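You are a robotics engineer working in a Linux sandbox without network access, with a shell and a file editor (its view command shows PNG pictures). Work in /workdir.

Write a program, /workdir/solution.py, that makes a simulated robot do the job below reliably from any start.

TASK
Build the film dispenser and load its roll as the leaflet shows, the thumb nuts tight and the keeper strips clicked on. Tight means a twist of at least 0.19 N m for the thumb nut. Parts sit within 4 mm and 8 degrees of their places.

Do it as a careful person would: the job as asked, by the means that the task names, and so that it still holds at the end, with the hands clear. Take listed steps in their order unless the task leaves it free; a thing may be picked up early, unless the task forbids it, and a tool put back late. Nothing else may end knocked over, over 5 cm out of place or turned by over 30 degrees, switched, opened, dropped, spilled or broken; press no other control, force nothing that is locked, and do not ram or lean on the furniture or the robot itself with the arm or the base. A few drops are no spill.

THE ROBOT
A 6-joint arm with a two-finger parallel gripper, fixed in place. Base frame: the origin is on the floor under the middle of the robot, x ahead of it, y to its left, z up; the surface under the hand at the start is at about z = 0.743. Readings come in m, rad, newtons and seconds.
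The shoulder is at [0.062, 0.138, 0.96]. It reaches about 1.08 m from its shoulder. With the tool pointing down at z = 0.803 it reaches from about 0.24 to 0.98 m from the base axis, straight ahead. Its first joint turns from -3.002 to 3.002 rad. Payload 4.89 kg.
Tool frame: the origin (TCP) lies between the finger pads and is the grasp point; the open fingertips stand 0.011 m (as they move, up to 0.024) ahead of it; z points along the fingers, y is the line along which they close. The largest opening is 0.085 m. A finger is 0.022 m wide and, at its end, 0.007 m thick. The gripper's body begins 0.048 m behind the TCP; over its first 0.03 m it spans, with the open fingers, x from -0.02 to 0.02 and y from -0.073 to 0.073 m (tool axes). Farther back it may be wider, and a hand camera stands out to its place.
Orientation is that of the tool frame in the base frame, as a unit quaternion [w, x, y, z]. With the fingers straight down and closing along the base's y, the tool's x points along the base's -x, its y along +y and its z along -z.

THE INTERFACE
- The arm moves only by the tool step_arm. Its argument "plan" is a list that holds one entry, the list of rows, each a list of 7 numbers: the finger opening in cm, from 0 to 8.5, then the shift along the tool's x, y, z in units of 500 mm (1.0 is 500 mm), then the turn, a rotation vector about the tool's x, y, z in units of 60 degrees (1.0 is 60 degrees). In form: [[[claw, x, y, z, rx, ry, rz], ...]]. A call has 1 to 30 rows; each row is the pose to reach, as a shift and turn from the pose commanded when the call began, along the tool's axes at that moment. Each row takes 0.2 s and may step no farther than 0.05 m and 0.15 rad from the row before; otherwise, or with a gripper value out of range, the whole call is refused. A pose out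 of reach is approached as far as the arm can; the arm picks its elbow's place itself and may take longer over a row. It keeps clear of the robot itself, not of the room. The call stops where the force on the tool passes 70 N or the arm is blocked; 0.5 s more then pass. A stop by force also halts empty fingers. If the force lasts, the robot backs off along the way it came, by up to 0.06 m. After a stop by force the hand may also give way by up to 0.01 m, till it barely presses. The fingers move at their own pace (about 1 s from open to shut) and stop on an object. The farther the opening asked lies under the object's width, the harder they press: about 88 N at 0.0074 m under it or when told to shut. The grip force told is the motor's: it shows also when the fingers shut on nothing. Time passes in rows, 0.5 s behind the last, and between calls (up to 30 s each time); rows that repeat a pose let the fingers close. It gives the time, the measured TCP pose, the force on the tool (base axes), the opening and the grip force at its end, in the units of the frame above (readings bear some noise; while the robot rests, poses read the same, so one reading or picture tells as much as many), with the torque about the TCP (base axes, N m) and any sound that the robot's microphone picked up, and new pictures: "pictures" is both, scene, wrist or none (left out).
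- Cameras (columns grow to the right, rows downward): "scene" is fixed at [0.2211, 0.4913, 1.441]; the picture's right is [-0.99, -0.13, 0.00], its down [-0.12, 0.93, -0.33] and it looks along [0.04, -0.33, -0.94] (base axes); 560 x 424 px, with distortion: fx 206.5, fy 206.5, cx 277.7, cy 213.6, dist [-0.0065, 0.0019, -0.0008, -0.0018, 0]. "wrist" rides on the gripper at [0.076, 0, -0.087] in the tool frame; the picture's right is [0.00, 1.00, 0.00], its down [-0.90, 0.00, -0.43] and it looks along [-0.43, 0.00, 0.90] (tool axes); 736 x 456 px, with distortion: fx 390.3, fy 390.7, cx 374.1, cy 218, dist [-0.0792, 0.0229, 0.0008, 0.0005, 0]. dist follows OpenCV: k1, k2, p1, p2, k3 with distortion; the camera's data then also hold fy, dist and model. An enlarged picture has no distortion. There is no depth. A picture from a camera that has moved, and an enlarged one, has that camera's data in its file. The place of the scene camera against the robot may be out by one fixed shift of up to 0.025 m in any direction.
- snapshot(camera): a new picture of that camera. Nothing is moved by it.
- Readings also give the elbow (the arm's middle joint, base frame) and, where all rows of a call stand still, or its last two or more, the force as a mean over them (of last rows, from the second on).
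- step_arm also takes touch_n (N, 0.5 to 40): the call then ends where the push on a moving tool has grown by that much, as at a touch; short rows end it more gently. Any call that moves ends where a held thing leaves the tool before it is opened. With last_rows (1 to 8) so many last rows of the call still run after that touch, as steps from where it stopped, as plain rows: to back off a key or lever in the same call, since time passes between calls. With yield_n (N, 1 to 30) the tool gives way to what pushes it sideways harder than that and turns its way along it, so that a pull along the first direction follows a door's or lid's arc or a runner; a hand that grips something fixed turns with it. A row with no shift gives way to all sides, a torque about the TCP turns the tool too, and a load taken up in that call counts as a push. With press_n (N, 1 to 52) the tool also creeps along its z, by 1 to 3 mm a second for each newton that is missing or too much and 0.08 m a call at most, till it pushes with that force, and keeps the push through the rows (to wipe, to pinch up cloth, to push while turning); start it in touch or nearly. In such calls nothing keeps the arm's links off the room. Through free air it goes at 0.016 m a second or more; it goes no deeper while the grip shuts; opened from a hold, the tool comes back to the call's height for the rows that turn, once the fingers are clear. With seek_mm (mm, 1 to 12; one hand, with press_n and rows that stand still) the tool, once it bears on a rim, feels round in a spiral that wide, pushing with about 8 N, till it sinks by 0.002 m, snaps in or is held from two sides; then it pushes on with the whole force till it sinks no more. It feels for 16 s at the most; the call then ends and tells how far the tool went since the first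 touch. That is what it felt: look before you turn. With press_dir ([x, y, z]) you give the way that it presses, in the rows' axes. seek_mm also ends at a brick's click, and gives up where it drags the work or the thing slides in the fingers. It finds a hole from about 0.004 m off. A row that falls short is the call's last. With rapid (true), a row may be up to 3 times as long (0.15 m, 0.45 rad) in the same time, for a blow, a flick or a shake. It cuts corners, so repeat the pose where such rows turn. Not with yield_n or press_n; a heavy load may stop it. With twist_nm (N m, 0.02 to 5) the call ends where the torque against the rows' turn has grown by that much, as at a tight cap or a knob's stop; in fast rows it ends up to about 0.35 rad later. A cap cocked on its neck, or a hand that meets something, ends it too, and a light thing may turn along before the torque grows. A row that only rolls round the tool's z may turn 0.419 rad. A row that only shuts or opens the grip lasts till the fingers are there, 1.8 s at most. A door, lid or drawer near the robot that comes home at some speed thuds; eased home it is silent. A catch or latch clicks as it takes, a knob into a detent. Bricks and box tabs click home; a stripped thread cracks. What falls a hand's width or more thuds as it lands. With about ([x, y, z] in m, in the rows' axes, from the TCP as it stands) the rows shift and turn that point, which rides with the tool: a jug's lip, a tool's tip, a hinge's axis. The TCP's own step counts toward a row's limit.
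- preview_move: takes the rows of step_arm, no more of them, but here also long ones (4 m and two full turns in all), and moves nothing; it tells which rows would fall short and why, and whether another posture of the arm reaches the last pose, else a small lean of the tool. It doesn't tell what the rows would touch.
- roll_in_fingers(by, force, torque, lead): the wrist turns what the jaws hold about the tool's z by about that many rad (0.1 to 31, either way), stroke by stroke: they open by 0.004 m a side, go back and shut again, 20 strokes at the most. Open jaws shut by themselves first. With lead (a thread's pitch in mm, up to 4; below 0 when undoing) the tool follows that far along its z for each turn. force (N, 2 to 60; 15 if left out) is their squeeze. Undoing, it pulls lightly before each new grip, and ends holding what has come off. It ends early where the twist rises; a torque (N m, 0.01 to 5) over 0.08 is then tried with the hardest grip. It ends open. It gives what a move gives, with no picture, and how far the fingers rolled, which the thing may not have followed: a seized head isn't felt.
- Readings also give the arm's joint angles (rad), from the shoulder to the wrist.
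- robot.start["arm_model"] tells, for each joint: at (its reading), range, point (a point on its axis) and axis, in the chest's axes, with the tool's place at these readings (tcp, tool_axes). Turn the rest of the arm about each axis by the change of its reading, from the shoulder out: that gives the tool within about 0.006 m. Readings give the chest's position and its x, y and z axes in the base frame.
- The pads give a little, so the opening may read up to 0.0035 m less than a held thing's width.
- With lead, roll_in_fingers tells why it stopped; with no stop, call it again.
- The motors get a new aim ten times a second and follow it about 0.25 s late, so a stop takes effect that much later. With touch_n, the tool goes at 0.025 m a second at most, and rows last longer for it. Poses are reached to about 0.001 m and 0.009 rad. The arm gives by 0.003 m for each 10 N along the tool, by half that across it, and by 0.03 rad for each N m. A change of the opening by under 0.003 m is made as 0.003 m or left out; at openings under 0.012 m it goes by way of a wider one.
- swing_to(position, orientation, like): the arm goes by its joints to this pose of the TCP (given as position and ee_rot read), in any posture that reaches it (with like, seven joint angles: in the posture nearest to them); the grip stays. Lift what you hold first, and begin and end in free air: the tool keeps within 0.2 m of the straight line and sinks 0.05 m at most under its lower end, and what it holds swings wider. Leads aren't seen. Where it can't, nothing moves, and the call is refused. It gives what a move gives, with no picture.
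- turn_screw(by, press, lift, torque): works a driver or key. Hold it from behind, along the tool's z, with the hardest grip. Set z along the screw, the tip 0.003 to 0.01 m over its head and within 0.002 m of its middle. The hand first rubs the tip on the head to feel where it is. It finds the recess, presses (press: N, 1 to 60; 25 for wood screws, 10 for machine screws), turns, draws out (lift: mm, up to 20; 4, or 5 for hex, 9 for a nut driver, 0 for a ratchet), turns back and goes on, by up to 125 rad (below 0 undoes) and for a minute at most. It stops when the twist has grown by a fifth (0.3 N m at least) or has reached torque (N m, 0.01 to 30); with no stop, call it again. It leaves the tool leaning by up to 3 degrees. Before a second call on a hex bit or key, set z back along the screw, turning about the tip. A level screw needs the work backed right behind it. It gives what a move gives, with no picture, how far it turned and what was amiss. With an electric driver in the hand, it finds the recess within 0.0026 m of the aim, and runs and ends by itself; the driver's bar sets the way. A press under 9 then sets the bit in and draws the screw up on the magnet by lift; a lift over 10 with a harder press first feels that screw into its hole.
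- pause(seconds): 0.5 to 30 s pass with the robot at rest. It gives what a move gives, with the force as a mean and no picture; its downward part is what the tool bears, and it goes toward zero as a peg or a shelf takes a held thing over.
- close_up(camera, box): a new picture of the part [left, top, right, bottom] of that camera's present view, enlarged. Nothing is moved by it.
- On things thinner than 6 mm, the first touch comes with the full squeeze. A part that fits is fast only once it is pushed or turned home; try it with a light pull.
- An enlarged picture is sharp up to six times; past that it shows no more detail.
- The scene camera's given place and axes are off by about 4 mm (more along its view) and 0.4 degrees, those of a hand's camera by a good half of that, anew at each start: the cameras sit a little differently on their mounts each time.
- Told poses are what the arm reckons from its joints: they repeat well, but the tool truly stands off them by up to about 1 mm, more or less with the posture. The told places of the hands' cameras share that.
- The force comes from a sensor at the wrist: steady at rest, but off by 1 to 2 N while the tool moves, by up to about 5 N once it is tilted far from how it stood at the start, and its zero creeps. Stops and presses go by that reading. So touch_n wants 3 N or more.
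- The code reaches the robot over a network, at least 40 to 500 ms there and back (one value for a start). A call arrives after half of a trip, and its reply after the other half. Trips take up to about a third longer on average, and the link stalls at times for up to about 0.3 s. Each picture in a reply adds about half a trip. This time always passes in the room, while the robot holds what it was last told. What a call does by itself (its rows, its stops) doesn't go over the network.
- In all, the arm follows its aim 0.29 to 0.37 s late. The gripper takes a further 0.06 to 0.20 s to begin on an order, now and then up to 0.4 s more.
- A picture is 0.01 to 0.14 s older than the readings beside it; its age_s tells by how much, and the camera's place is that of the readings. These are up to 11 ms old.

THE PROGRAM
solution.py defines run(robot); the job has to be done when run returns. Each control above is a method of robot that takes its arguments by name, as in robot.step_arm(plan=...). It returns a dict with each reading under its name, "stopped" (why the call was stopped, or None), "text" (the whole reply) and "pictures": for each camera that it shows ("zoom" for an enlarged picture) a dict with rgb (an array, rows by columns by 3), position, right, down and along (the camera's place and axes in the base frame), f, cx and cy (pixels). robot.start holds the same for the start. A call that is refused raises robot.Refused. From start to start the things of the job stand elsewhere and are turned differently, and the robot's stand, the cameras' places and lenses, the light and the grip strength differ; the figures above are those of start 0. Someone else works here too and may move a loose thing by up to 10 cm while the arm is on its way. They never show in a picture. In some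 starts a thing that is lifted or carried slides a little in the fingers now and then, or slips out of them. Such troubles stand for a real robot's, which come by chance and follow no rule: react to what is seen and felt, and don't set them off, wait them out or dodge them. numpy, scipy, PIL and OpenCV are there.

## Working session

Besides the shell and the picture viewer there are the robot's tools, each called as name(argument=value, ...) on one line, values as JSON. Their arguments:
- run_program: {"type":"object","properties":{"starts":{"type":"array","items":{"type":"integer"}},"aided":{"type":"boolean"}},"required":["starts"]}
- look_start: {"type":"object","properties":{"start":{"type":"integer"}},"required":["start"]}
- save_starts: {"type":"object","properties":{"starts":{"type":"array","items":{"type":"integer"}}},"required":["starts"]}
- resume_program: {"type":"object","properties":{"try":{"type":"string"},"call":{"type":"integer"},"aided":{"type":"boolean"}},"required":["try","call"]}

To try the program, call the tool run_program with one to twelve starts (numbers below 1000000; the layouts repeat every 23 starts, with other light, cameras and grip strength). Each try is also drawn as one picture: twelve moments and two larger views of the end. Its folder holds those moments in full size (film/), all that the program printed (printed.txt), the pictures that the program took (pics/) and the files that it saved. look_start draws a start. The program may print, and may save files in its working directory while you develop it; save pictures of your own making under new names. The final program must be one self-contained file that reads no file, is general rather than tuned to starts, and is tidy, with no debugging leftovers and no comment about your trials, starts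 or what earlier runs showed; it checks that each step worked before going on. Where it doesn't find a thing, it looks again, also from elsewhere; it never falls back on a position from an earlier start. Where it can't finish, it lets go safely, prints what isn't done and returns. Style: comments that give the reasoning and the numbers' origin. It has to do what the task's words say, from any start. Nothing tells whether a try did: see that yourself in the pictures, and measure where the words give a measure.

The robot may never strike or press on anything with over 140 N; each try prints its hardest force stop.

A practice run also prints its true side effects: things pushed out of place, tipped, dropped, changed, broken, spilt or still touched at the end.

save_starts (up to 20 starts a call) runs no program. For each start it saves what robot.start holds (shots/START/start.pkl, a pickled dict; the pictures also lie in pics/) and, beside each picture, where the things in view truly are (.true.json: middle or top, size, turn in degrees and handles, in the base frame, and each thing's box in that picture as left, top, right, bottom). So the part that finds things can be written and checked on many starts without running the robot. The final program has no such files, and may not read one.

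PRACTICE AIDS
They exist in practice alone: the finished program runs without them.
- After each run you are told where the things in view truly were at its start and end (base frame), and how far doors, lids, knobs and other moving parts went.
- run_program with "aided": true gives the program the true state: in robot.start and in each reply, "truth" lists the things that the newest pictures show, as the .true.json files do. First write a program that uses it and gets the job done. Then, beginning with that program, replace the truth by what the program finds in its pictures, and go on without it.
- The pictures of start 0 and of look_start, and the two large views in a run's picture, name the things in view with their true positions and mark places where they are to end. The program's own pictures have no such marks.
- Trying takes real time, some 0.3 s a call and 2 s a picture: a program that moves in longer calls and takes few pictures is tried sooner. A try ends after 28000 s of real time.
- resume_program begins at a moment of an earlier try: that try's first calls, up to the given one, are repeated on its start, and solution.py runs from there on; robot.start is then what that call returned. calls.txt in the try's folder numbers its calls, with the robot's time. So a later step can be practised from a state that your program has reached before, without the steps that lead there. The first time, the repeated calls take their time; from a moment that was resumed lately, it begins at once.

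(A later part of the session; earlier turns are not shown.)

View /workdir/pics/m.png

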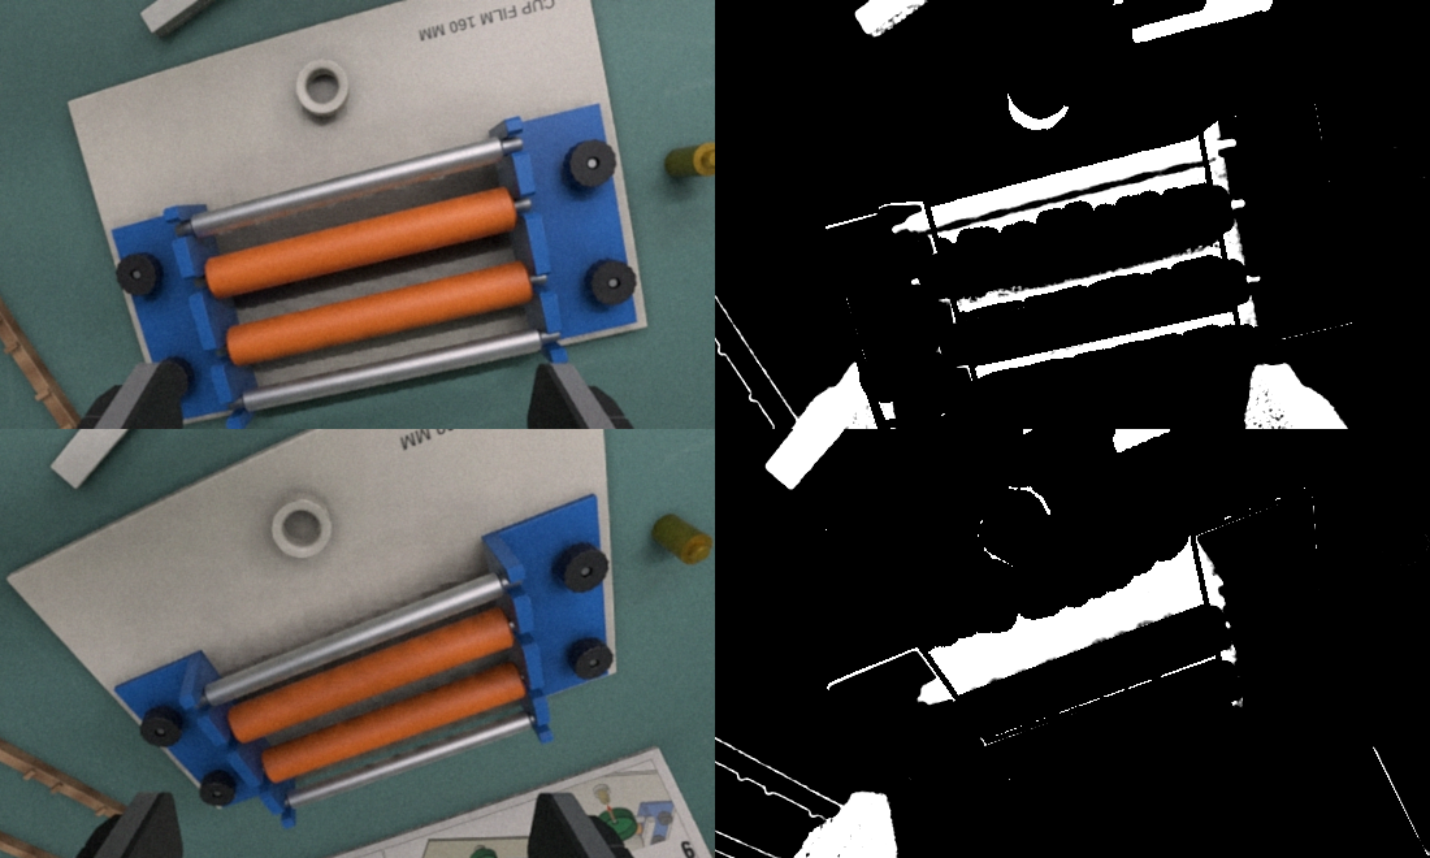

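run_program(starts=[9,16,22,20,24,26,28,29,37,40], aided=true)

```text
start 9: the program ran to its end; ended at 2364 s after 1304 calls; force stops 0; side effects: none; picture: runs/030_start9/film.png
truly, at the start (base frame, m): dispenser base middle [0.666, 0.344, 0.753], turned 123.0 degrees; side cheek middle [0.552, 0.547, 0.76], turned 141.0 degrees; side cheek middle [0.396, 0.687, 0.76], turned -47.0 degrees; cradle roller middle [0.808, 0.105, 0.759], turned -50.0 degrees; guide bar middle [0.612, 0.124, 0.744], turned -54.0 degrees; cradle roller middle [0.852, 0.143, 0.759], turned -50.0 degrees; guide bar middle [0.798, -0.067, 0.744], turned -155.0 degrees; narrow film roll middle [1.006, 0.306, 0.759], turned -174.0 degrees; dish post middle [0.302, 0.509, 0.756], turned 38.0 degrees; cup dish middle [0.345, 0.444, 0.749], turned 162.0 degrees; thumb nut middle [0.264, 0.677, 0.747], turned -25.0 degrees; thumb nut middle [0.432, 0.807, 0.747], turned -67.0 degrees; thumb nut middle [0.437, 0.483, 0.747], turned -89.0 degrees; thumb nut middle [0.296, 0.572, 0.747], turned -66.0 degrees; keeper strip middle [0.483, 0.312, 0.744], turned 38.0 degrees; keeper strip middle [0.615, 0.151, 0.744], turned 35.0 degrees
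truly, at the end (base frame, m): dispenser base middle [0.665, 0.342, 0.753], turned 122.0 degrees; side cheek middle [0.572, 0.42, 0.77], turned 122.0 degrees; side cheek middle [0.694, 0.225, 0.77], turned -57.0 degrees; cradle roller middle [0.616, 0.312, 0.773], turned -58.0 degrees; guide bar middle [0.676, 0.349, 0.779], turned 122.0 degrees; cradle roller middle [0.651, 0.334, 0.773], turned 122.0 degrees; guide bar middle [0.591, 0.296, 0.779], turned 122.0 degrees; narrow film roll middle [0.633, 0.323, 0.799], turned 122.0 degrees; dish post middle [0.724, 0.38, 0.767], turned 10.0 degrees; cup dish middle [0.724, 0.38, 0.791], turned 134.0 degrees; thumb nut middle [0.674, 0.196, 0.762], turned 123.0 degrees; thumb nut middle [0.729, 0.23, 0.762], turned 82.0 degrees; thumb nut middle [0.592, 0.449, 0.762], turned 114.0 degrees; thumb nut middle [0.537, 0.415, 0.762], turned 128.0 degrees; keeper strip middle [0.587, 0.398, 0.794], turned 122.0 degrees; keeper strip middle [0.68, 0.248, 0.794], turned 122.0 degrees
right cheek: the cheek has been moved
front roller: the roller slipped out of the fingers
front roller: the roller slipped out of the fingers
front roller: it doesn't seem to be in its place
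front roller: the roller is not where it seemed to be
front roller: no roller was found
front roller: the roller is not where it seemed to be
front roller: no roller was found
front roller: the roller is not where it seemed to be
front roller: no roller was found
front roller: the roller is not where it seemed to be
front roller: no roller was found
front roller: the roller is not where it seemed to be
front roller: giving up
Not done: front roller
calls 1304 clock 2363.8 wall 3044 cpu 785

start 16: the program ran to its end; ended at 1516 s after 769 calls; force stops 0; side effects: none; picture: runs/030_start16/film.png
truly, at the start (base frame, m): dispenser base middle [0.699, 0.414, 0.749], turned -42.0 degrees; side cheek middle [0.578, 0.642, 0.756], turned 148.0 degrees; side cheek middle [0.446, 0.743, 0.756], turned -157.0 degrees; cradle roller middle [0.941, 0.163, 0.756], turned -53.0 degrees; guide bar middle [0.848, 0.082, 0.751], turned -65.0 degrees; cradle roller middle [0.99, 0.199, 0.756], turned -53.0 degrees; guide bar middle [0.895, 0.128, 0.75], turned -53.0 degrees; narrow film roll middle [1.093, 0.183, 0.765], turned -54.0 degrees; dish post middle [0.444, 0.587, 0.752], turned -179.0 degrees; cup dish middle [0.482, 0.501, 0.745], turned 87.0 degrees; thumb nut middle [0.726, 0.638, 0.742], turned -142.0 degrees; thumb nut middle [0.675, 0.776, 0.742], turned -100.0 degrees; thumb nut middle [0.288, 0.603, 0.742], turned 8.0 degrees; thumb nut middle [0.358, 0.598, 0.742], turned -7.0 degrees; keeper strip middle [0.518, 0.358, 0.74], turned 46.0 degrees; keeper strip middle [0.678, 0.233, 0.74], turned 55.0 degrees
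truly, at the end (base frame, m): dispenser base middle [0.7, 0.42, 0.749], turned -44.0 degrees; side cheek middle [0.645, 0.528, 0.766], turned 136.0 degrees; side cheek middle [0.81, 0.367, 0.766], turned -44.0 degrees; cradle roller middle [0.742, 0.462, 0.769], turned -44.0 degrees; guide bar middle [0.692, 0.411, 0.775], turned 136.0 degrees; cradle roller middle [0.713, 0.433, 0.769], turned -44.0 degrees; guide bar middle [0.763, 0.483, 0.775], turned -44.0 degrees; narrow film roll middle [0.728, 0.447, 0.795], turned -44.0 degrees; dish post middle [0.651, 0.37, 0.762], turned 151.0 degrees; cup dish middle [0.651, 0.37, 0.786], turned 57.0 degrees; thumb nut middle [0.842, 0.38, 0.758], turned 46.0 degrees; thumb nut middle [0.797, 0.333, 0.758], turned 70.0 degrees; thumb nut middle [0.657, 0.561, 0.758], turned 162.0 degrees; thumb nut middle [0.611, 0.514, 0.758], turned 172.0 degrees; keeper strip middle [0.79, 0.386, 0.79], turned 136.0 degrees; keeper strip middle [0.664, 0.509, 0.79], turned 136.0 degrees
rear left nut: the nut has been moved
The dispenser is built and loaded.
calls 769 clock 1515.5 wall 1354 cpu 164

start 22: the program ran to its end; ended at 1378 s after 691 calls; force stops 0; side effects: none; picture: runs/030_start22/film.png
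truly, at the start (base frame, m): dispenser base middle [0.62, 0.316, 0.753], turned -55.0 degrees; side cheek middle [0.434, 0.494, 0.76], turned 134.0 degrees; side cheek middle [0.453, 0.684, 0.76], turned -26.0 degrees; cradle roller middle [0.657, 0.017, 0.749], turned -39.0 degrees; guide bar middle [0.748, 0.024, 0.755], turned -43.0 degrees; cradle roller middle [0.864, 0.149, 0.76], turned -43.0 degrees; guide bar middle [0.783, 0.061, 0.755], turned -43.0 degrees; narrow film roll middle [0.969, 0.229, 0.764], turned -122.0 degrees; dish post middle [0.354, 0.385, 0.756], turned 161.0 degrees; cup dish middle [0.198, 0.534, 0.75], turned -119.0 degrees; thumb nut middle [0.248, 0.448, 0.747], turned -113.0 degrees; thumb nut middle [0.314, 0.438, 0.747], turned -170.0 degrees; thumb nut middle [0.281, 0.728, 0.747], turned -122.0 degrees; thumb nut middle [0.364, 0.598, 0.747], turned -167.0 degrees; keeper strip middle [0.396, 0.268, 0.744], turned 46.0 degrees; keeper strip middle [0.584, 0.119, 0.744], turned 44.0 degrees
truly, at the end (base frame, m): dispenser base middle [0.62, 0.315, 0.753], turned -55.0 degrees; side cheek middle [0.584, 0.433, 0.771], turned 125.0 degrees; side cheek middle [0.72, 0.24, 0.771], turned -55.0 degrees; guide bar middle [0.61, 0.307, 0.78], turned -55.0 degrees; cradle roller middle [0.635, 0.325, 0.774], turned -55.0 degrees; guide bar middle [0.694, 0.366, 0.78], turned -55.0 degrees; narrow film roll middle [0.652, 0.337, 0.8], turned 125.0 degrees; dish post middle [0.562, 0.274, 0.767], turned 151.0 degrees; cup dish middle [0.562, 0.273, 0.792], turned -158.0 degrees; thumb nut middle [0.755, 0.248, 0.762], turned 38.0 degrees; thumb nut middle [0.603, 0.464, 0.762], turned 16.0 degrees; thumb nut middle [0.548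, 0.426, 0.762], turned 51.0 degrees; thumb nut middle [0.701, 0.209, 0.762], turned -18.0 degrees; keeper strip middle [0.704, 0.263, 0.795], turned 125.0 degrees; keeper strip middle [0.6, 0.411, 0.795], turned 125.0 degrees; leaflet middle [0.786, 0.582, 0.878], turned -45.0 degrees
rear left nut: the nut has been moved
The dispenser is built and loaded.
calls 691 clock 1378.3 wall 1256 cpu 140

start 20: the program ran to its end; ended at 2650 s after 1276 calls; force stops 0; side effects: none; picture: runs/030_start20/film.png
truly, at the start (base frame, m): dispenser base middle [0.65, 0.324, 0.763], turned -53.0 degrees; side cheek middle [0.541, 0.517, 0.77], turned 129.0 degrees; side cheek middle [0.423, 0.575, 0.77], turned 140.0 degrees; cradle roller middle [0.847, 0.116, 0.769], turned -56.0 degrees; guide bar middle [0.768, 0.064, 0.764], turned -56.0 degrees; cradle roller middle [0.892, 0.146, 0.769], turned -56.0 degrees; guide bar middle [0.758, -0.049, 0.754], turned -59.0 degrees; narrow film roll middle [1.057, 0.195, 0.769], turned 93.0 degrees; dish post middle [0.654, 0.65, 0.766], turned 36.0 degrees; cup dish middle [0.37, 0.343, 0.759], turned 11.0 degrees; thumb nut middle [0.326, 0.438, 0.757], turned 17.0 degrees; thumb nut middle [0.409, 0.463, 0.757], turned 121.0 degrees; thumb nut middle [0.553, 0.626, 0.757], turned 130.0 degrees; thumb nut middle [0.334, 0.504, 0.757], turned 96.0 degrees; keeper strip middle [0.502, 0.229, 0.754], turned 56.0 degrees; keeper strip middle [0.646, 0.102, 0.754], turned 44.0 degrees
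truly, at the end (base frame, m): dispenser base middle [0.655, 0.326, 0.763], turned -57.0 degrees; side cheek middle [0.625, 0.444, 0.781], turned 122.0 degrees; side cheek middle [0.75, 0.249, 0.781], turned -57.0 degrees; guide bar middle [0.731, 0.373, 0.789], turned -57.0 degrees; cradle roller middle [0.67, 0.336, 0.783], turned -57.0 degrees; guide bar middle [0.645, 0.318, 0.789], turned -58.0 degrees; narrow film roll middle [0.688, 0.346, 0.809], turned -57.0 degrees; dish post middle [0.597, 0.288, 0.777], turned -51.0 degrees; cup dish middle [0.596, 0.288, 0.801], turned -2.0 degrees; thumb nut middle [0.645, 0.473, 0.772], turned -117.0 degrees; thumb nut middle [0.73, 0.219, 0.772], turned -50.0 degrees; thumb nut middle [0.589, 0.438, 0.772], turned -20.0 degrees; thumb nut middle [0.785, 0.254, 0.772], turned -66.0 degrees; keeper strip middle [0.735, 0.272, 0.804], turned 123.0 degrees; keeper strip middle [0.64, 0.421, 0.804], turned 122.0 degrees; leaflet middle [0.893, 0.527, 0.877], turned -39.0 degrees
rear roller: it doesn't seem to be in its place
rear roller: the roller is not where it seemed to be
rear roller: no roller was found
rear roller: no roller was found
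rear roller: the roller is not where it seemed to be
rear roller: no roller was found
rear roller: the roller is not where it seemed to be
rear roller: no roller was found
rear roller: the roller is not where it seemed to be
rear roller: no roller was found
rear roller: giving up
Not done: rear roller
calls 1276 clock 2649.2 wall 2807 cpu 628

start 24: the program ran to its end; ended at 2752 s after 1267 calls; force stops 0; side effects: none; picture: runs/030_start24/film.png
truly, at the start (base frame, m): dispenser base middle [0.599, 0.331, 0.748], turned -48.0 degrees; side cheek middle [0.472, 0.55, 0.755], turned 124.0 degrees; side cheek middle [0.429, 0.728, 0.755], turned -137.0 degrees; cradle roller middle [0.795, 0.115, 0.754], turned -45.0 degrees; guide bar middle [0.646, 0.031, 0.739], turned 126.0 degrees; cradle roller middle [0.884, 0.105, 0.753], turned -43.0 degrees; guide bar middle [0.776, 0.043, 0.749], turned -63.0 degrees; narrow film roll middle [0.935, 0.27, 0.758], turned 27.0 degrees; dish post middle [0.169, 0.606, 0.751], turned 145.0 degrees; cup dish middle [0.294, 0.535, 0.744], turned 40.0 degrees; thumb nut middle [0.303, 0.423, 0.741], turned 65.0 degrees; thumb nut middle [0.385, 0.595, 0.741], turned 141.0 degrees; thumb nut middle [0.36, 0.65, 0.741], turned -81.0 degrees; thumb nut middle [0.424, 0.438, 0.741], turned 121.0 degrees; keeper strip middle [0.367, 0.292, 0.739], turned 43.0 degrees; keeper strip middle [0.511, 0.169, 0.739], turned -130.0 degrees
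truly, at the end (base frame, m): dispenser base middle [0.599, 0.331, 0.748], turned -47.0 degrees; side cheek middle [0.547, 0.447, 0.766], turned 132.0 degrees; side cheek middle [0.711, 0.269, 0.766], turned -47.0 degrees; guide bar middle [0.668, 0.393, 0.775], turned 132.0 degrees; cradle roller middle [0.613, 0.343, 0.769], turned -47.0 degrees; guide bar middle [0.59, 0.321, 0.775], turned -47.0 degrees; narrow film roll middle [0.628, 0.358, 0.796], turned -47.0 degrees; dish post middle [0.545, 0.281, 0.762], turned 97.0 degrees; cup dish middle [0.545, 0.281, 0.787], turned -8.0 degrees; thumb nut middle [0.561, 0.481, 0.757], turned -57.0 degrees; thumb nut middle [0.511, 0.434, 0.757], turned 22.0 degrees; thumb nut middle [0.745, 0.281, 0.757], turned 112.0 degrees; thumb nut middle [0.695, 0.234, 0.757], turned 16.0 degrees; keeper strip middle [0.692, 0.289, 0.791], turned 133.0 degrees; keeper strip middle [0.566, 0.426, 0.791], turned -48.0 degrees; leaflet middle [0.75, 0.552, 0.867], turned -43.0 degrees
rear roller: it doesn't seem to be in its place
rear roller: the roller is not where it seemed to be
rear roller: no roller was found
rear roller: the roller is not where it seemed to be
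rear roller: no roller was found
rear roller: the roller is not where it seemed to be
rear roller: no roller was found
rear roller: the roller is not where it seemed to be
rear roller: no roller was found
rear roller: the roller is not where it seemed to be
rear roller: giving up
Not done: rear roller
calls 1267 clock 2751.7 wall 3043 cpu 732

start 26: the program ran to its end; ended at 2340 s after 1316 calls; force stops 0; side effects: none; picture: runs/030_start26/film.png
truly, at the start (base frame, m): dispenser base middle [0.606, 0.461, 0.759], turned -36.0 degrees; side cheek middle [0.419, 0.787, 0.766], turned 20.0 degrees; side cheek middle [0.203, 0.797, 0.766], turned 75.0 degrees; cradle roller middle [0.734, 0.15, 0.754], turned -43.0 degrees; guide bar middle [0.801, 0.188, 0.758], turned -36.0 degrees; cradle roller middle [0.91, 0.251, 0.764], turned -36.0 degrees; guide bar middle [0.827, 0.223, 0.758], turned -36.0 degrees; narrow film roll middle [0.925, 0.359, 0.774], turned -36.0 degrees; dish post middle [0.342, 0.583, 0.762], turned 131.0 degrees; cup dish middle [0.276, 0.502, 0.755], turned 92.0 degrees; thumb nut middle [0.354, 0.413, 0.752], turned -34.0 degrees; thumb nut middle [0.514, 0.72, 0.752], turned -31.0 degrees; thumb nut middle [0.399, 0.602, 0.752], turned -138.0 degrees; thumb nut middle [0.297, 0.697, 0.752], turned 88.0 degrees; keeper strip middle [0.421, 0.408, 0.749], turned 50.0 degrees; keeper strip middle [0.529, 0.296, 0.749], turned 51.0 degrees
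truly, at the end (base frame, m): dispenser base middle [0.602, 0.46, 0.759], turned -36.0 degrees; side cheek middle [0.722, 0.42, 0.777], turned -36.0 degrees; side cheek middle [0.528, 0.563, 0.777], turned 143.0 degrees; cradle roller middle [0.638, 0.509, 0.78], turned -36.0 degrees; guide bar middle [0.594, 0.449, 0.786], turned -36.0 degrees; cradle roller middle [0.612, 0.474, 0.78], turned -36.0 degrees; guide bar middle [0.657, 0.534, 0.786], turned -36.0 degrees; narrow film roll middle [0.625, 0.491, 0.807], turned -36.0 degrees; dish post middle [0.559, 0.401, 0.773], turned 108.0 degrees; cup dish middle [0.559, 0.401, 0.798], turned 56.0 degrees; thumb nut middle [0.715, 0.384, 0.768], turned 148.0 degrees; thumb nut middle [0.496, 0.545, 0.768], turned 179.0 degrees; thumb nut middle [0.755, 0.439, 0.768], turned 43.0 degrees; thumb nut middle [0.536, 0.6, 0.768], turned -76.0 degrees; keeper strip middle [0.699, 0.437, 0.801], turned 144.0 degrees; keeper strip middle [0.55, 0.546, 0.801], turned 143.0 degrees
rear roller: it doesn't seem to be in its place
rear roller: the roller is not where it seemed to be
rear roller: no roller was found
rear roller: the roller is not where it seemed to be
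rear roller: no roller was found
rear roller: the roller is not where it seemed to be
rear roller: no roller was found
rear roller: the roller is not where it seemed to be
rear roller: no roller was found
rear roller: the roller is not where it seemed to be
rear roller: giving up
Not done: rear roller
calls 1316 clock 2339.6 wall 2895 cpu 722

start 28: the program ran to its end; ended at 2531 s after 1268 calls; force stops 0; side effects: none; picture: runs/030_start28/film.png
truly, at the start (base frame, m): dispenser base middle [0.704, 0.384, 0.748], turned -35.0 degrees; side cheek middle [0.519, 0.621, 0.755], turned 133.0 degrees; side cheek middle [0.654, 0.78, 0.755], turned 104.0 degrees; cradle roller middle [0.964, 0.193, 0.753], turned -37.0 degrees; guide bar middle [0.891, 0.024, 0.738], turned 124.0 degrees; cradle roller middle [0.996, 0.235, 0.753], turned -37.0 degrees; guide bar middle [0.935, 0.153, 0.747], turned -37.0 degrees; narrow film roll middle [1.048, 0.36, 0.758], turned -119.0 degrees; dish post middle [0.344, 0.533, 0.751], turned -139.0 degrees; cup dish middle [0.39, 0.467, 0.743], turned 46.0 degrees; thumb nut middle [0.309, 0.707, 0.74], turned -73.0 degrees; thumb nut middle [0.313, 0.613, 0.74], turned -116.0 degrees; thumb nut middle [0.43, 0.386, 0.74], turned 175.0 degrees; thumb nut middle [0.39, 0.568, 0.74], turned 45.0 degrees; keeper strip middle [0.575, 0.561, 0.738], turned 147.0 degrees; keeper strip middle [0.622, 0.249, 0.738], turned 53.0 degrees
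truly, at the end (base frame, m): dispenser base middle [0.704, 0.387, 0.748], turned -36.0 degrees; side cheek middle [0.628, 0.495, 0.766], turned 143.0 degrees; side cheek middle [0.83, 0.346, 0.766], turned -37.0 degrees; guide bar middle [0.697, 0.376, 0.776], turned 144.0 degrees; cradle roller middle [0.716, 0.402, 0.769], turned -36.0 degrees; guide bar middle [0.762, 0.465, 0.776], turned -36.0 degrees; narrow film roll middle [0.728, 0.421, 0.797], turned -36.0 degrees; dish post middle [0.659, 0.325, 0.762], turned -156.0 degrees; cup dish middle [0.659, 0.325, 0.788], turned 24.0 degrees; thumb nut middle [0.594, 0.475, 0.757], turned 174.0 degrees; thumb nut middle [0.863, 0.365, 0.757], turned 123.0 degrees; thumb nut middle [0.636, 0.532, 0.757], turned 104.0 degrees; thumb nut middle [0.821, 0.308, 0.757], turned -59.0 degrees; keeper strip middle [0.652, 0.477, 0.792], turned 143.0 degrees; keeper strip middle [0.807, 0.364, 0.792], turned 143.0 degrees; leaflet middle [0.905, 0.599, 0.86], turned -32.0 degrees
rear left nut: the nut slipped out of the fingers
rear right nut: the nut has been moved
post: the post slipped out of the fingers
rear roller: it doesn't seem to be in its place
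rear roller: the roller is not where it seemed to be
rear roller: no roller was found
rear roller: the roller is not where it seemed to be
rear roller: the roller is not where it seemed to be
rear roller: no roller was found
rear roller: the roller is not where it seemed to be
rear roller: the roller is not where it seemed to be
rear roller: no roller was found
rear roller: the roller is not where it seemed to be
rear roller: giving up
Not done: rear roller
calls 1268 clock 2530.5 wall 3000 cpu 718

start 29: the program ran to its end; ended at 1805 s after 823 calls; force stops 0; side effects: none; picture: runs/030_start29/film.png
truly, at the start (base frame, m): dispenser base middle [0.585, 0.418, 0.75], turned -45.0 degrees; side cheek middle [0.285, 0.558, 0.757], turned 127.0 degrees; side cheek middle [0.514, 0.757, 0.757], turned -65.0 degrees; cradle roller middle [0.817, 0.169, 0.755], turned -27.0 degrees; guide bar middle [0.764, 0.048, 0.74], turned 158.0 degrees; cradle roller middle [0.843, 0.22, 0.755], turned -27.0 degrees; guide bar middle [0.793, 0.122, 0.749], turned -27.0 degrees; narrow film roll middle [1.009, 0.361, 0.757], turned -8.0 degrees; dish post middle [0.447, 0.58, 0.753], turned -170.0 degrees; cup dish middle [0.292, 0.75, 0.746], turned 74.0 degrees; thumb nut middle [0.574, 0.656, 0.742], turned -105.0 degrees; thumb nut middle [0.236, 0.633, 0.742], turned 176.0 degrees; thumb nut middle [0.621, 0.608, 0.742], turned -171.0 degrees; thumb nut middle [0.136, 0.672, 0.742], turned -152.0 degrees; keeper strip middle [0.358, 0.39, 0.74], turned 53.0 degrees; keeper strip middle [0.486, 0.276, 0.74], turned -117.0 degrees
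truly, at the end (base frame, m): dispenser base middle [0.584, 0.417, 0.75], turned -45.0 degrees; side cheek middle [0.524, 0.537, 0.769], turned 136.0 degrees; side cheek middle [0.705, 0.357, 0.769], turned -45.0 degrees; guide bar middle [0.575, 0.407, 0.778], turned 135.0 degrees; cradle roller middle [0.599, 0.431, 0.772], turned -45.0 degrees; guide bar middle [0.654, 0.487, 0.778], turned -45.0 degrees; narrow film roll middle [0.615, 0.446, 0.801], turned -45.0 degrees; dish post middle [0.53, 0.361, 0.765], turned 175.0 degrees; cup dish middle [0.53, 0.361, 0.791], turned 44.0 degrees; thumb nut middle [0.537, 0.573, 0.759], turned 61.0 degrees; thumb nut middle [0.741, 0.371, 0.759], turned -34.0 degrees; thumb nut middle [0.69, 0.32, 0.759], turned -39.0 degrees; thumb nut middle [0.486, 0.522, 0.759], turned -18.0 degrees; keeper strip middle [0.684, 0.378, 0.795], turned 135.0 degrees; keeper strip middle [0.545, 0.516, 0.795], turned -44.0 degrees; leaflet middle [0.829, 0.656, 0.872], turned -43.0 degrees
front left nut: the nut has been moved
rear right nut: the nut slipped out of the fingers
The dispenser is built and loaded.
calls 823 clock 1804.3 wall 1501 cpu 161

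start 37: the program ran to its end; ended at 1357 s after 723 calls; force stops 0; side effects: none; picture: runs/030_start37/film.png
truly, at the start (base frame, m): dispenser base middle [0.668, 0.339, 0.747], turned -40.0 degrees; side cheek middle [0.504, 0.474, 0.754], turned 142.0 degrees; side cheek middle [0.428, 0.718, 0.754], turned 20.0 degrees; cradle roller middle [0.981, 0.041, 0.751], turned 130.0 degrees; guide bar middle [0.786, 0.178, 0.738], turned 44.0 degrees; cradle roller middle [0.967, 0.162, 0.754], turned -36.0 degrees; guide bar middle [0.815, 0.008, 0.738], turned 156.0 degrees; narrow film roll middle [1.072, 0.273, 0.757], turned -152.0 degrees; dish post middle [0.303, 0.461, 0.75], turned 115.0 degrees; cup dish middle [0.396, 0.386, 0.743], turned -138.0 degrees; thumb nut middle [0.567, 0.563, 0.74], turned -88.0 degrees; thumb nut middle [0.367, 0.598, 0.74], turned 116.0 degrees; thumb nut middle [0.436, 0.568, 0.74], turned 14.0 degrees; thumb nut middle [0.313, 0.525, 0.74], turned 102.0 degrees; keeper strip middle [0.505, 0.25, 0.738], turned 44.0 degrees; keeper strip middle [0.639, 0.134, 0.738], turned 52.0 degrees
truly, at the end (base frame, m): dispenser base middle [0.668, 0.339, 0.747], turned -40.0 degrees; side cheek middle [0.601, 0.447, 0.765], turned 140.0 degrees; side cheek middle [0.786, 0.292, 0.765], turned -40.0 degrees; cradle roller middle [0.679, 0.353, 0.768], turned 140.0 degrees; guide bar middle [0.66, 0.328, 0.774], turned 140.0 degrees; cradle roller middle [0.707, 0.386, 0.768], turned -40.0 degrees; guide bar middle [0.728, 0.409, 0.774], turned 140.0 degrees; narrow film roll middle [0.694, 0.368, 0.795], turned 140.0 degrees; dish post middle [0.621, 0.283, 0.761], turned 90.0 degrees; cup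 dish middle [0.62, 0.283, 0.786], turned -148.0 degrees; thumb nut middle [0.774, 0.256, 0.756], turned -160.0 degrees; thumb nut middle [0.818, 0.308, 0.756], turned 48.0 degrees; thumb nut middle [0.612, 0.483, 0.756], turned -37.0 degrees; thumb nut middle [0.567, 0.43, 0.756], turned 61.0 degrees; keeper strip middle [0.764, 0.31, 0.79], turned 140.0 degrees; keeper strip middle [0.623, 0.429, 0.79], turned 140.0 degrees
The dispenser is built and loaded.
calls 723 clock 1357.1 wall 1185 cpu 143

start 40: the program ran to its end; ended at 2895 s after 1324 calls; force stops 0; side effects: none; picture: runs/030_start40/film.png
truly, at the start (base frame, m): dispenser base middle [0.648, 0.358, 0.757], turned -38.0 degrees; side cheek middle [0.519, 0.567, 0.765], turned -31.0 degrees; side cheek middle [0.417, 0.665, 0.765], turned 48.0 degrees; cradle roller middle [0.885, 0.151, 0.763], turned -39.0 degrees; guide bar middle [0.763, 0.06, 0.748], turned -58.0 degrees; cradle roller middle [0.92, 0.194, 0.763], turned -39.0 degrees; guide bar middle [0.853, 0.11, 0.757], turned -39.0 degrees; narrow film roll middle [0.991, 0.373, 0.764], turned 141.0 degrees; dish post middle [0.296, 0.542, 0.761], turned -59.0 degrees; cup dish middle [0.384, 0.444, 0.753], turned -41.0 degrees; thumb nut middle [0.659, 0.552, 0.75], turned -150.0 degrees; thumb nut middle [0.353, 0.586, 0.75], turned 47.0 degrees; thumb nut middle [0.259, 0.675, 0.75], turned 57.0 degrees; thumb nut middle [0.541, 0.693, 0.75], turned -100.0 degrees; keeper strip middle [0.47, 0.315, 0.748], turned 50.0 degrees; keeper strip middle [0.462, 0.268, 0.748], turned 47.0 degrees
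truly, at the end (base frame, m): dispenser base middle [0.65, 0.36, 0.757], turned -39.0 degrees; side cheek middle [0.579, 0.468, 0.776], turned 141.0 degrees; side cheek middle [0.772, 0.314, 0.776], turned -39.0 degrees; cradle roller middle [0.689, 0.408, 0.779], turned -38.0 degrees; guide bar middle [0.642, 0.349, 0.785], turned 141.0 degrees; cradle roller middle [0.661, 0.374, 0.779], turned -38.0 degrees; guide bar middle [0.71, 0.432, 0.785], turned -38.0 degrees; narrow film roll middle [0.675, 0.391, 0.806], turned 142.0 degrees; dish post middle [0.604, 0.301, 0.772], turned -98.0 degrees; cup dish middle [0.604, 0.301, 0.797], turned -64.0 degrees; thumb nut middle [0.805, 0.332, 0.767], turned -122.0 degrees; thumb nut middle [0.761, 0.277, 0.767], turned 63.0 degrees; thumb nut middle [0.546, 0.45, 0.767], turned 88.0 degrees; thumb nut middle [0.589, 0.504, 0.767], turned -47.0 degrees; keeper strip middle [0.749, 0.332, 0.801], turned 142.0 degrees; keeper strip middle [0.601, 0.45, 0.801], turned 141.0 degrees
right cheek: the cheek slipped out of the fingers
rear roller: it doesn't seem to be in its place
rear roller: the roller is not where it seemed to be
rear roller: no roller was found
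rear roller: the roller is not where it seemed to be
rear roller: no roller was found
rear roller: the roller is not where it seemed to be
rear roller: no roller was found
rear roller: the roller is not where it seemed to be
rear roller: the roller is not where it seemed to be
rear roller: no roller was found
rear roller: giving up
Not done: rear roller
calls 1324 clock 2894.5 wall 3143 cpu 767
```

```bash
cd /workdir; ls; ls runs | tail -20; wc -l src/*.py; cat src/80_builder.py
```

```text
__pycache__
dev
dump.py
pics
runs
shots
solution.py
src
start0
028_start16
028_start17
028_start18
028_start19
028_start21
028_start22
028_start5
028_start6
028_start9
029_start12
030_start16
030_start20
030_start22
030_start24
030_start26
030_start28
030_start29
030_start37
030_start40
030_start9
    18 src/00_head.py
    74 src/10_geometry.py
   177 src/20_shapes.py
   218 src/30_parts.py
   218 src/40_camera.py
   351 src/45_finding.py
   172 src/50_arm.py
   163 src/55_world.py
   285 src/60_eyes.py
   183 src/70_grips.py
   267 src/80_builder.py
  2126 total
# --------------------------------------------------------------------------
# Building.
# --------------------------------------------------------------------------

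TIGHT = 0.19  # N m, as the task asks


class Builder:
    ATTEMPTS = 10

    def __init__(self, robot):
        self.robot, self.arm, self.world = robot, Arm(robot), World()
        self.pilot = Pilot(self.arm, self.world)
        self.eyes, self.planner = Eyes(robot, self.pilot), Planner(self.pilot)
        self.done, self.tight, self.failed_grips, self.grip = [], set(), [], None

    def build(self):
        self.persist("looking round", self.eyes.set_up)
        for step in STEPS:
            self.complete(step)
        # Later work may have disturbed earlier work.
        pictures = self.persist("checking", lambda: list(self.eyes.views_along_slots(self.world.base.middle, 0.38)))
        for step in STEPS:
            if {self.eyes.sees_fitted(step, picture) for picture in pictures} - {None} == {False}:
                self.done.remove(step)
                self.complete(step)

    def complete(self, step):
        self.failed_grips = []
        self.persist(step.name, functools.partial(self.do, step))
        self.done.append(step)
        print(f"{step.name}: done")

    def persist(self, name, action):
        lost = None
        for _ in range(self.ATTEMPTS):
            try:
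                if lost:
                    part, lost = lost, None
                    self.eyes.search(part.kind, part.middle)
                return action()
            except (Setback, self.robot.Refused) as setback:
                print(f"{name}: {setback}")
                lost = setback.part if isinstance(setback, Lost) else None
        raise Setback(f"{name}: giving up")

    def do(self, step):
        world = self.world
        if step.name not in world.fitted:
            self.bring(step)
        if step.kind == "nut" and step not in self.tight and self.screw_down(step):
            self.tight.add(step)
        pictures = self.eyes.views_along_slots(step.seat(world.base).middle, 0.33 if step.kind in RODS else 0.26)
        if not any(self.eyes.sees_fitted(step, picture) for picture in pictures):
            self.tight.discard(step)
            world.add(world.fitted.pop(step.name).moved(world.base.pose), 1.0)
            raise Setback("it doesn't seem to be in its place")
        if step.kind == "nut" and step not in self.tight:
            raise Setback("it didn't get tight")

    def bring(self, step):
        """Gets a part into the step's seat, setting it down on the way if it needs another grip."""
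        world = self.world
        for _ in range(5):
            if world.held:
                self.set_down()
            part = self.eyes.inspect(self.choose(step))
            # A keeper counts only once its click has been heard.
            if step.holds(world.base, part) and step.kind != "keeper":
                return world.enter(step)
            if self.pick(part, step).fits:
                return self.place(step)
        raise Setback("no grip was found to fit it in")

    # ---- Taking and leaving parts ----

    def choose(self, step):
        """The part to take: one that has fallen on the base and is in the way, or else the easiest."""
        world = self.world
        if not world.likeliest(step.kind):
            self.eyes.search(step.kind, world.base.place)
        parts = world.likeliest(step.kind)
        if not parts:
            self.eyes.false_leads.clear()
            raise Setback(f"no {step.kind} was found")
        parts = [part for part in parts if clearance([part], [world.base], 0.06) < 0.06 and
                 world.floor(part.middle) > world.table] or parts
        grips = [grip for part in parts if (grip := self.planner.grip(part, step, self.failed_grips))]
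        return min(grips, key=lambda grip: grip.cost).part if grips else parts[0]

    def pick(self, part, step):
        arm, world, pilot = self.arm, self.world, self.pilot
        grip = self.grip = self.planner.grip(part, step, self.failed_grips)
        if not grip:
            raise Setback(f"the {part.kind} can't be reached")
        pilot.travel(drawn_back(grip.pose, 40 * MM), grip.opening)
        seen = self.eyes.last_look(part)
        goal = seen.pose @ inverse(part.pose) @ grip.pose
        self.failed_grips.append(goal)
        arm.settle(drawn_back(goal, 30 * MM))
        arm.tare()
        if arm.move(goal, touch_n=6) and length(arm.place - goal[:3, 3]) > 2 * MM:
            arm.move(drawn_back(goal, 40 * MM), speed=0.1)
            raise Setback("the fingers met something")
        arm.settle(goal)
        arm.set_opening(grip.width - HANDLING[part.kind].squeeze * MM)
        # The pads give, so the opening may read up to 3.5 mm less than the part's width.
        if not max(grip.width - 4.5 * MM, MM) < arm.width < grip.width + 2.5 * MM or arm.reply["gripper_force"] < 5:
            self.let_go(grip.opening)
            raise Setback(f"the fingers didn't get the {part.kind}")
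        del world.loose[part]
        world.held, arm.held_width = in_hand(seen, goal), arm.width
        pilot.leg(drawn_back(goal, 22 * MM), speed=0.06)
        self.failed_grips.pop()
        return grip

    def let_go(self, opening):
        arm = self.arm
        self.world.held = None
        arm.set_opening(opening)
        arm.move(drawn_back(arm.commanded, 45 * MM), speed=0.08, rest=1)

    def lower(self, goal):
        """Lowers the held part till it rests on something. Returns how far above goal that is."""
        arm = self.arm
        arm.tare()
        arm.move(raised(arm.commanded, goal[2, 3] - arm.place[2] - 6 * MM), speed=0.014, touch_n=4.5)
        self.pilot.check_hold()
        return arm.place[2] - goal[2, 3]

    def set_down(self):
        """Puts the held part on the table, to be taken anew."""
        arm, world = self.arm, self.world
        goal = self.planner.setting_down(arm.width)
        self.pilot.travel(raised(goal, 25 * MM))
        self.lower(goal)
        world.add(world.held.moved(goal), 0.9)
        self.let_go(arm.width + 12 * MM)

    # ---- Fitting parts ----

    def line_up(self, step):
        """Holds the part over its seat and measures both in one picture, so that the camera's errors cancel.

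        Returns the tool's pose with the part seated, and the opening for letting go."""
        arm, world, eyes = self.arm, self.world, self.eyes
        above = HANDLING[step.kind].rim * world.base.scale + 15 * MM
        measured, seat = False, step.seat(world.base)
        for _ in range(6):
            placing = self.planner.placing(step, world.held, self.grip.width)
            if not placing:
                raise Setback("it can't be fitted in this grip")
            goal = seat.pose @ placing[0]
            change = inverse(arm.pose) @ raised(goal, above)
            if measured and length(change[:3, 3]) < 4 * MM and length(rotation_vector(change)) < 0.04:
                return goal, placing[1]
            self.pilot.travel(raised(goal, above))
            picture = eyes.look()
            held = eyes.locate_held(picture)
            measured = eyes.locate_base(picture, [held])
            if not measured:
                eyes.find_base_again()
            seat = eyes.locate_seat(step, picture, held) if measured else step.seat(world.base)
        raise Setback("it could not be lined up")

    def place(self, step):
        arm, world, how = self.arm, self.world, HANDLING[step.kind]
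        scale = world.base.scale
        for _ in range(3):
            goal, opening = self.line_up(step)
            arm.settle(raised(goal, how.rim * scale + 4 * MM))
            arm.sounds.clear()
            short = self.lower(goal)
            if self.seat(step, goal, short):
                world.enter(step)
                self.let_go(opening)
                return
            self.pilot.leg(raised(goal, how.rim * scale + 15 * MM), speed=0.05)
        raise Setback("it didn't go into its place")

    def press(self, force, rows=4, **options):
        arm = self.arm
        reply = arm.rows([arm.commanded] * rows, press_n=force, press_dir=(-arm.commanded[2, :3]).tolist(), **options)
        self.pilot.check_hold()
        return reply

    def seat(self, step, goal, short):
        """Brings a part home from where it has touched down. Returns whether it went in."""
        arm, how, scale = self.arm, HANDLING[step.kind], self.world.base.scale
        if step.kind == "keeper":
            for force in (12, 26, 40, 52):
                self.press(force)
                if any("snap" in sound for sound in arm.sounds):
                    return True
            return False
        if step.kind in RODS:
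            # A rod would turn between the pads if it were pressed on one end.
            return short < 4.5 * MM
        found = how.rest * scale + min(6 * MM, 0.55 * (how.rim - how.rest) * scale)
        if short > found:
            self.press(8, seek_mm=3)
        if step.kind in ("post", "dish"):
            self.press(14)
        return arm.place[2] - goal[2, 3] < found

    def screw_down(self, step):
        """Spins the nut down in a light grip, which slips before it could strip the thread, then tightens it."""
        arm, seat, stroke = self.arm, step.seat(self.world.base), 5.2
        width = 2 * NUT.radius * seat.scale
        # At this height the fingers hold the knurl all the way down.
        pose = arm.pose_with(seat.place + (8 * seat.scale + fingertip(width)) * UP, -UP, -stroke / 2)
        self.pilot.travel(raised(pose, 30 * MM), width + 9 * MM)
        arm.tare()
        if arm.move(pose, touch_n=6):
            self.let_go(width + 9 * MM)
            return False
        arm.settle(pose)
        # The nut goes down in 7 to 9 strokes. The first two press it lightly so that its thread takes.
        tight = False
        for count in range(16):
            if count < 2:
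                arm.set_opening(width - 3 * MM)
            reply = arm.spin(stroke / 2, width - 3 * MM, 0.25, twist_nm=0.12, **({"press_n": 4} if count < 2 else {}))
            if arm.width < width - 4 * MM:
                break
            if reply["stopped"] or count > 9:
                arm.spin(-1.0, width + 7 * MM)
                arm.settle(make_pose(pose[:3, 3], arm.commanded[:3, :3]))
                if tight := self.tighten(width):
                    break
                arm.rows([make_pose(pose[:3, 3], arm.commanded[:3, :3])] * 3, [width + 7 * MM] * 3)
            arm.spin(-stroke / 2, width + 7 * MM)
        self.let_go(width + 9 * MM)
        top = seat.to_world((0, 0, NUT.top))
        return tight and self.eyes.feel(top)[2] < top[2] + 2.5 * MM

    def tighten(self, width):
        """Turns the nut on in small steps till it bears 1.5 times the twist asked for. Returns whether it did.

        One reading is off by up to 0.1 N m as the knurl works in the pads, so four are averaged.
        Pressing down meanwhile keeps the light base from turning along."""
        arm = self.arm
        zero, height, twists = arm.reply["moment"][2], arm.place[2], [0.0] * 3
        arm.set_opening(width - 6.5 * MM)
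        while len(twists) < 28 and arm.place[2] > height - 6 * MM:
            twists.append(arm.rows([arm.commanded @ turn(z=0.07)] * 4, press_n=8)["moment"][2] - zero)
            if np.mean(twists[-4:]) > 1.5 * TIGHT:
                return True
        return False

    def stand_clear(self):
        if self.world.held:
            self.set_down()
        self.arm.move(drawn_back(self.arm.commanded, 0.02), speed=0.15)
        if self.world.base:
            self.eyes.view(self.world.base.middle, 0.4)


def run(robot):
    builder = Builder(robot)
    for action in (builder.build, builder.stand_clear):
        try:
            action()
        except (Setback, robot.Refused) as setback:
            print(setback)
    left = [step.name for step in STEPS if step not in builder.done]
    print("Not done: " + ", ".join(left) if left else "The dispenser is built and loaded.")
```

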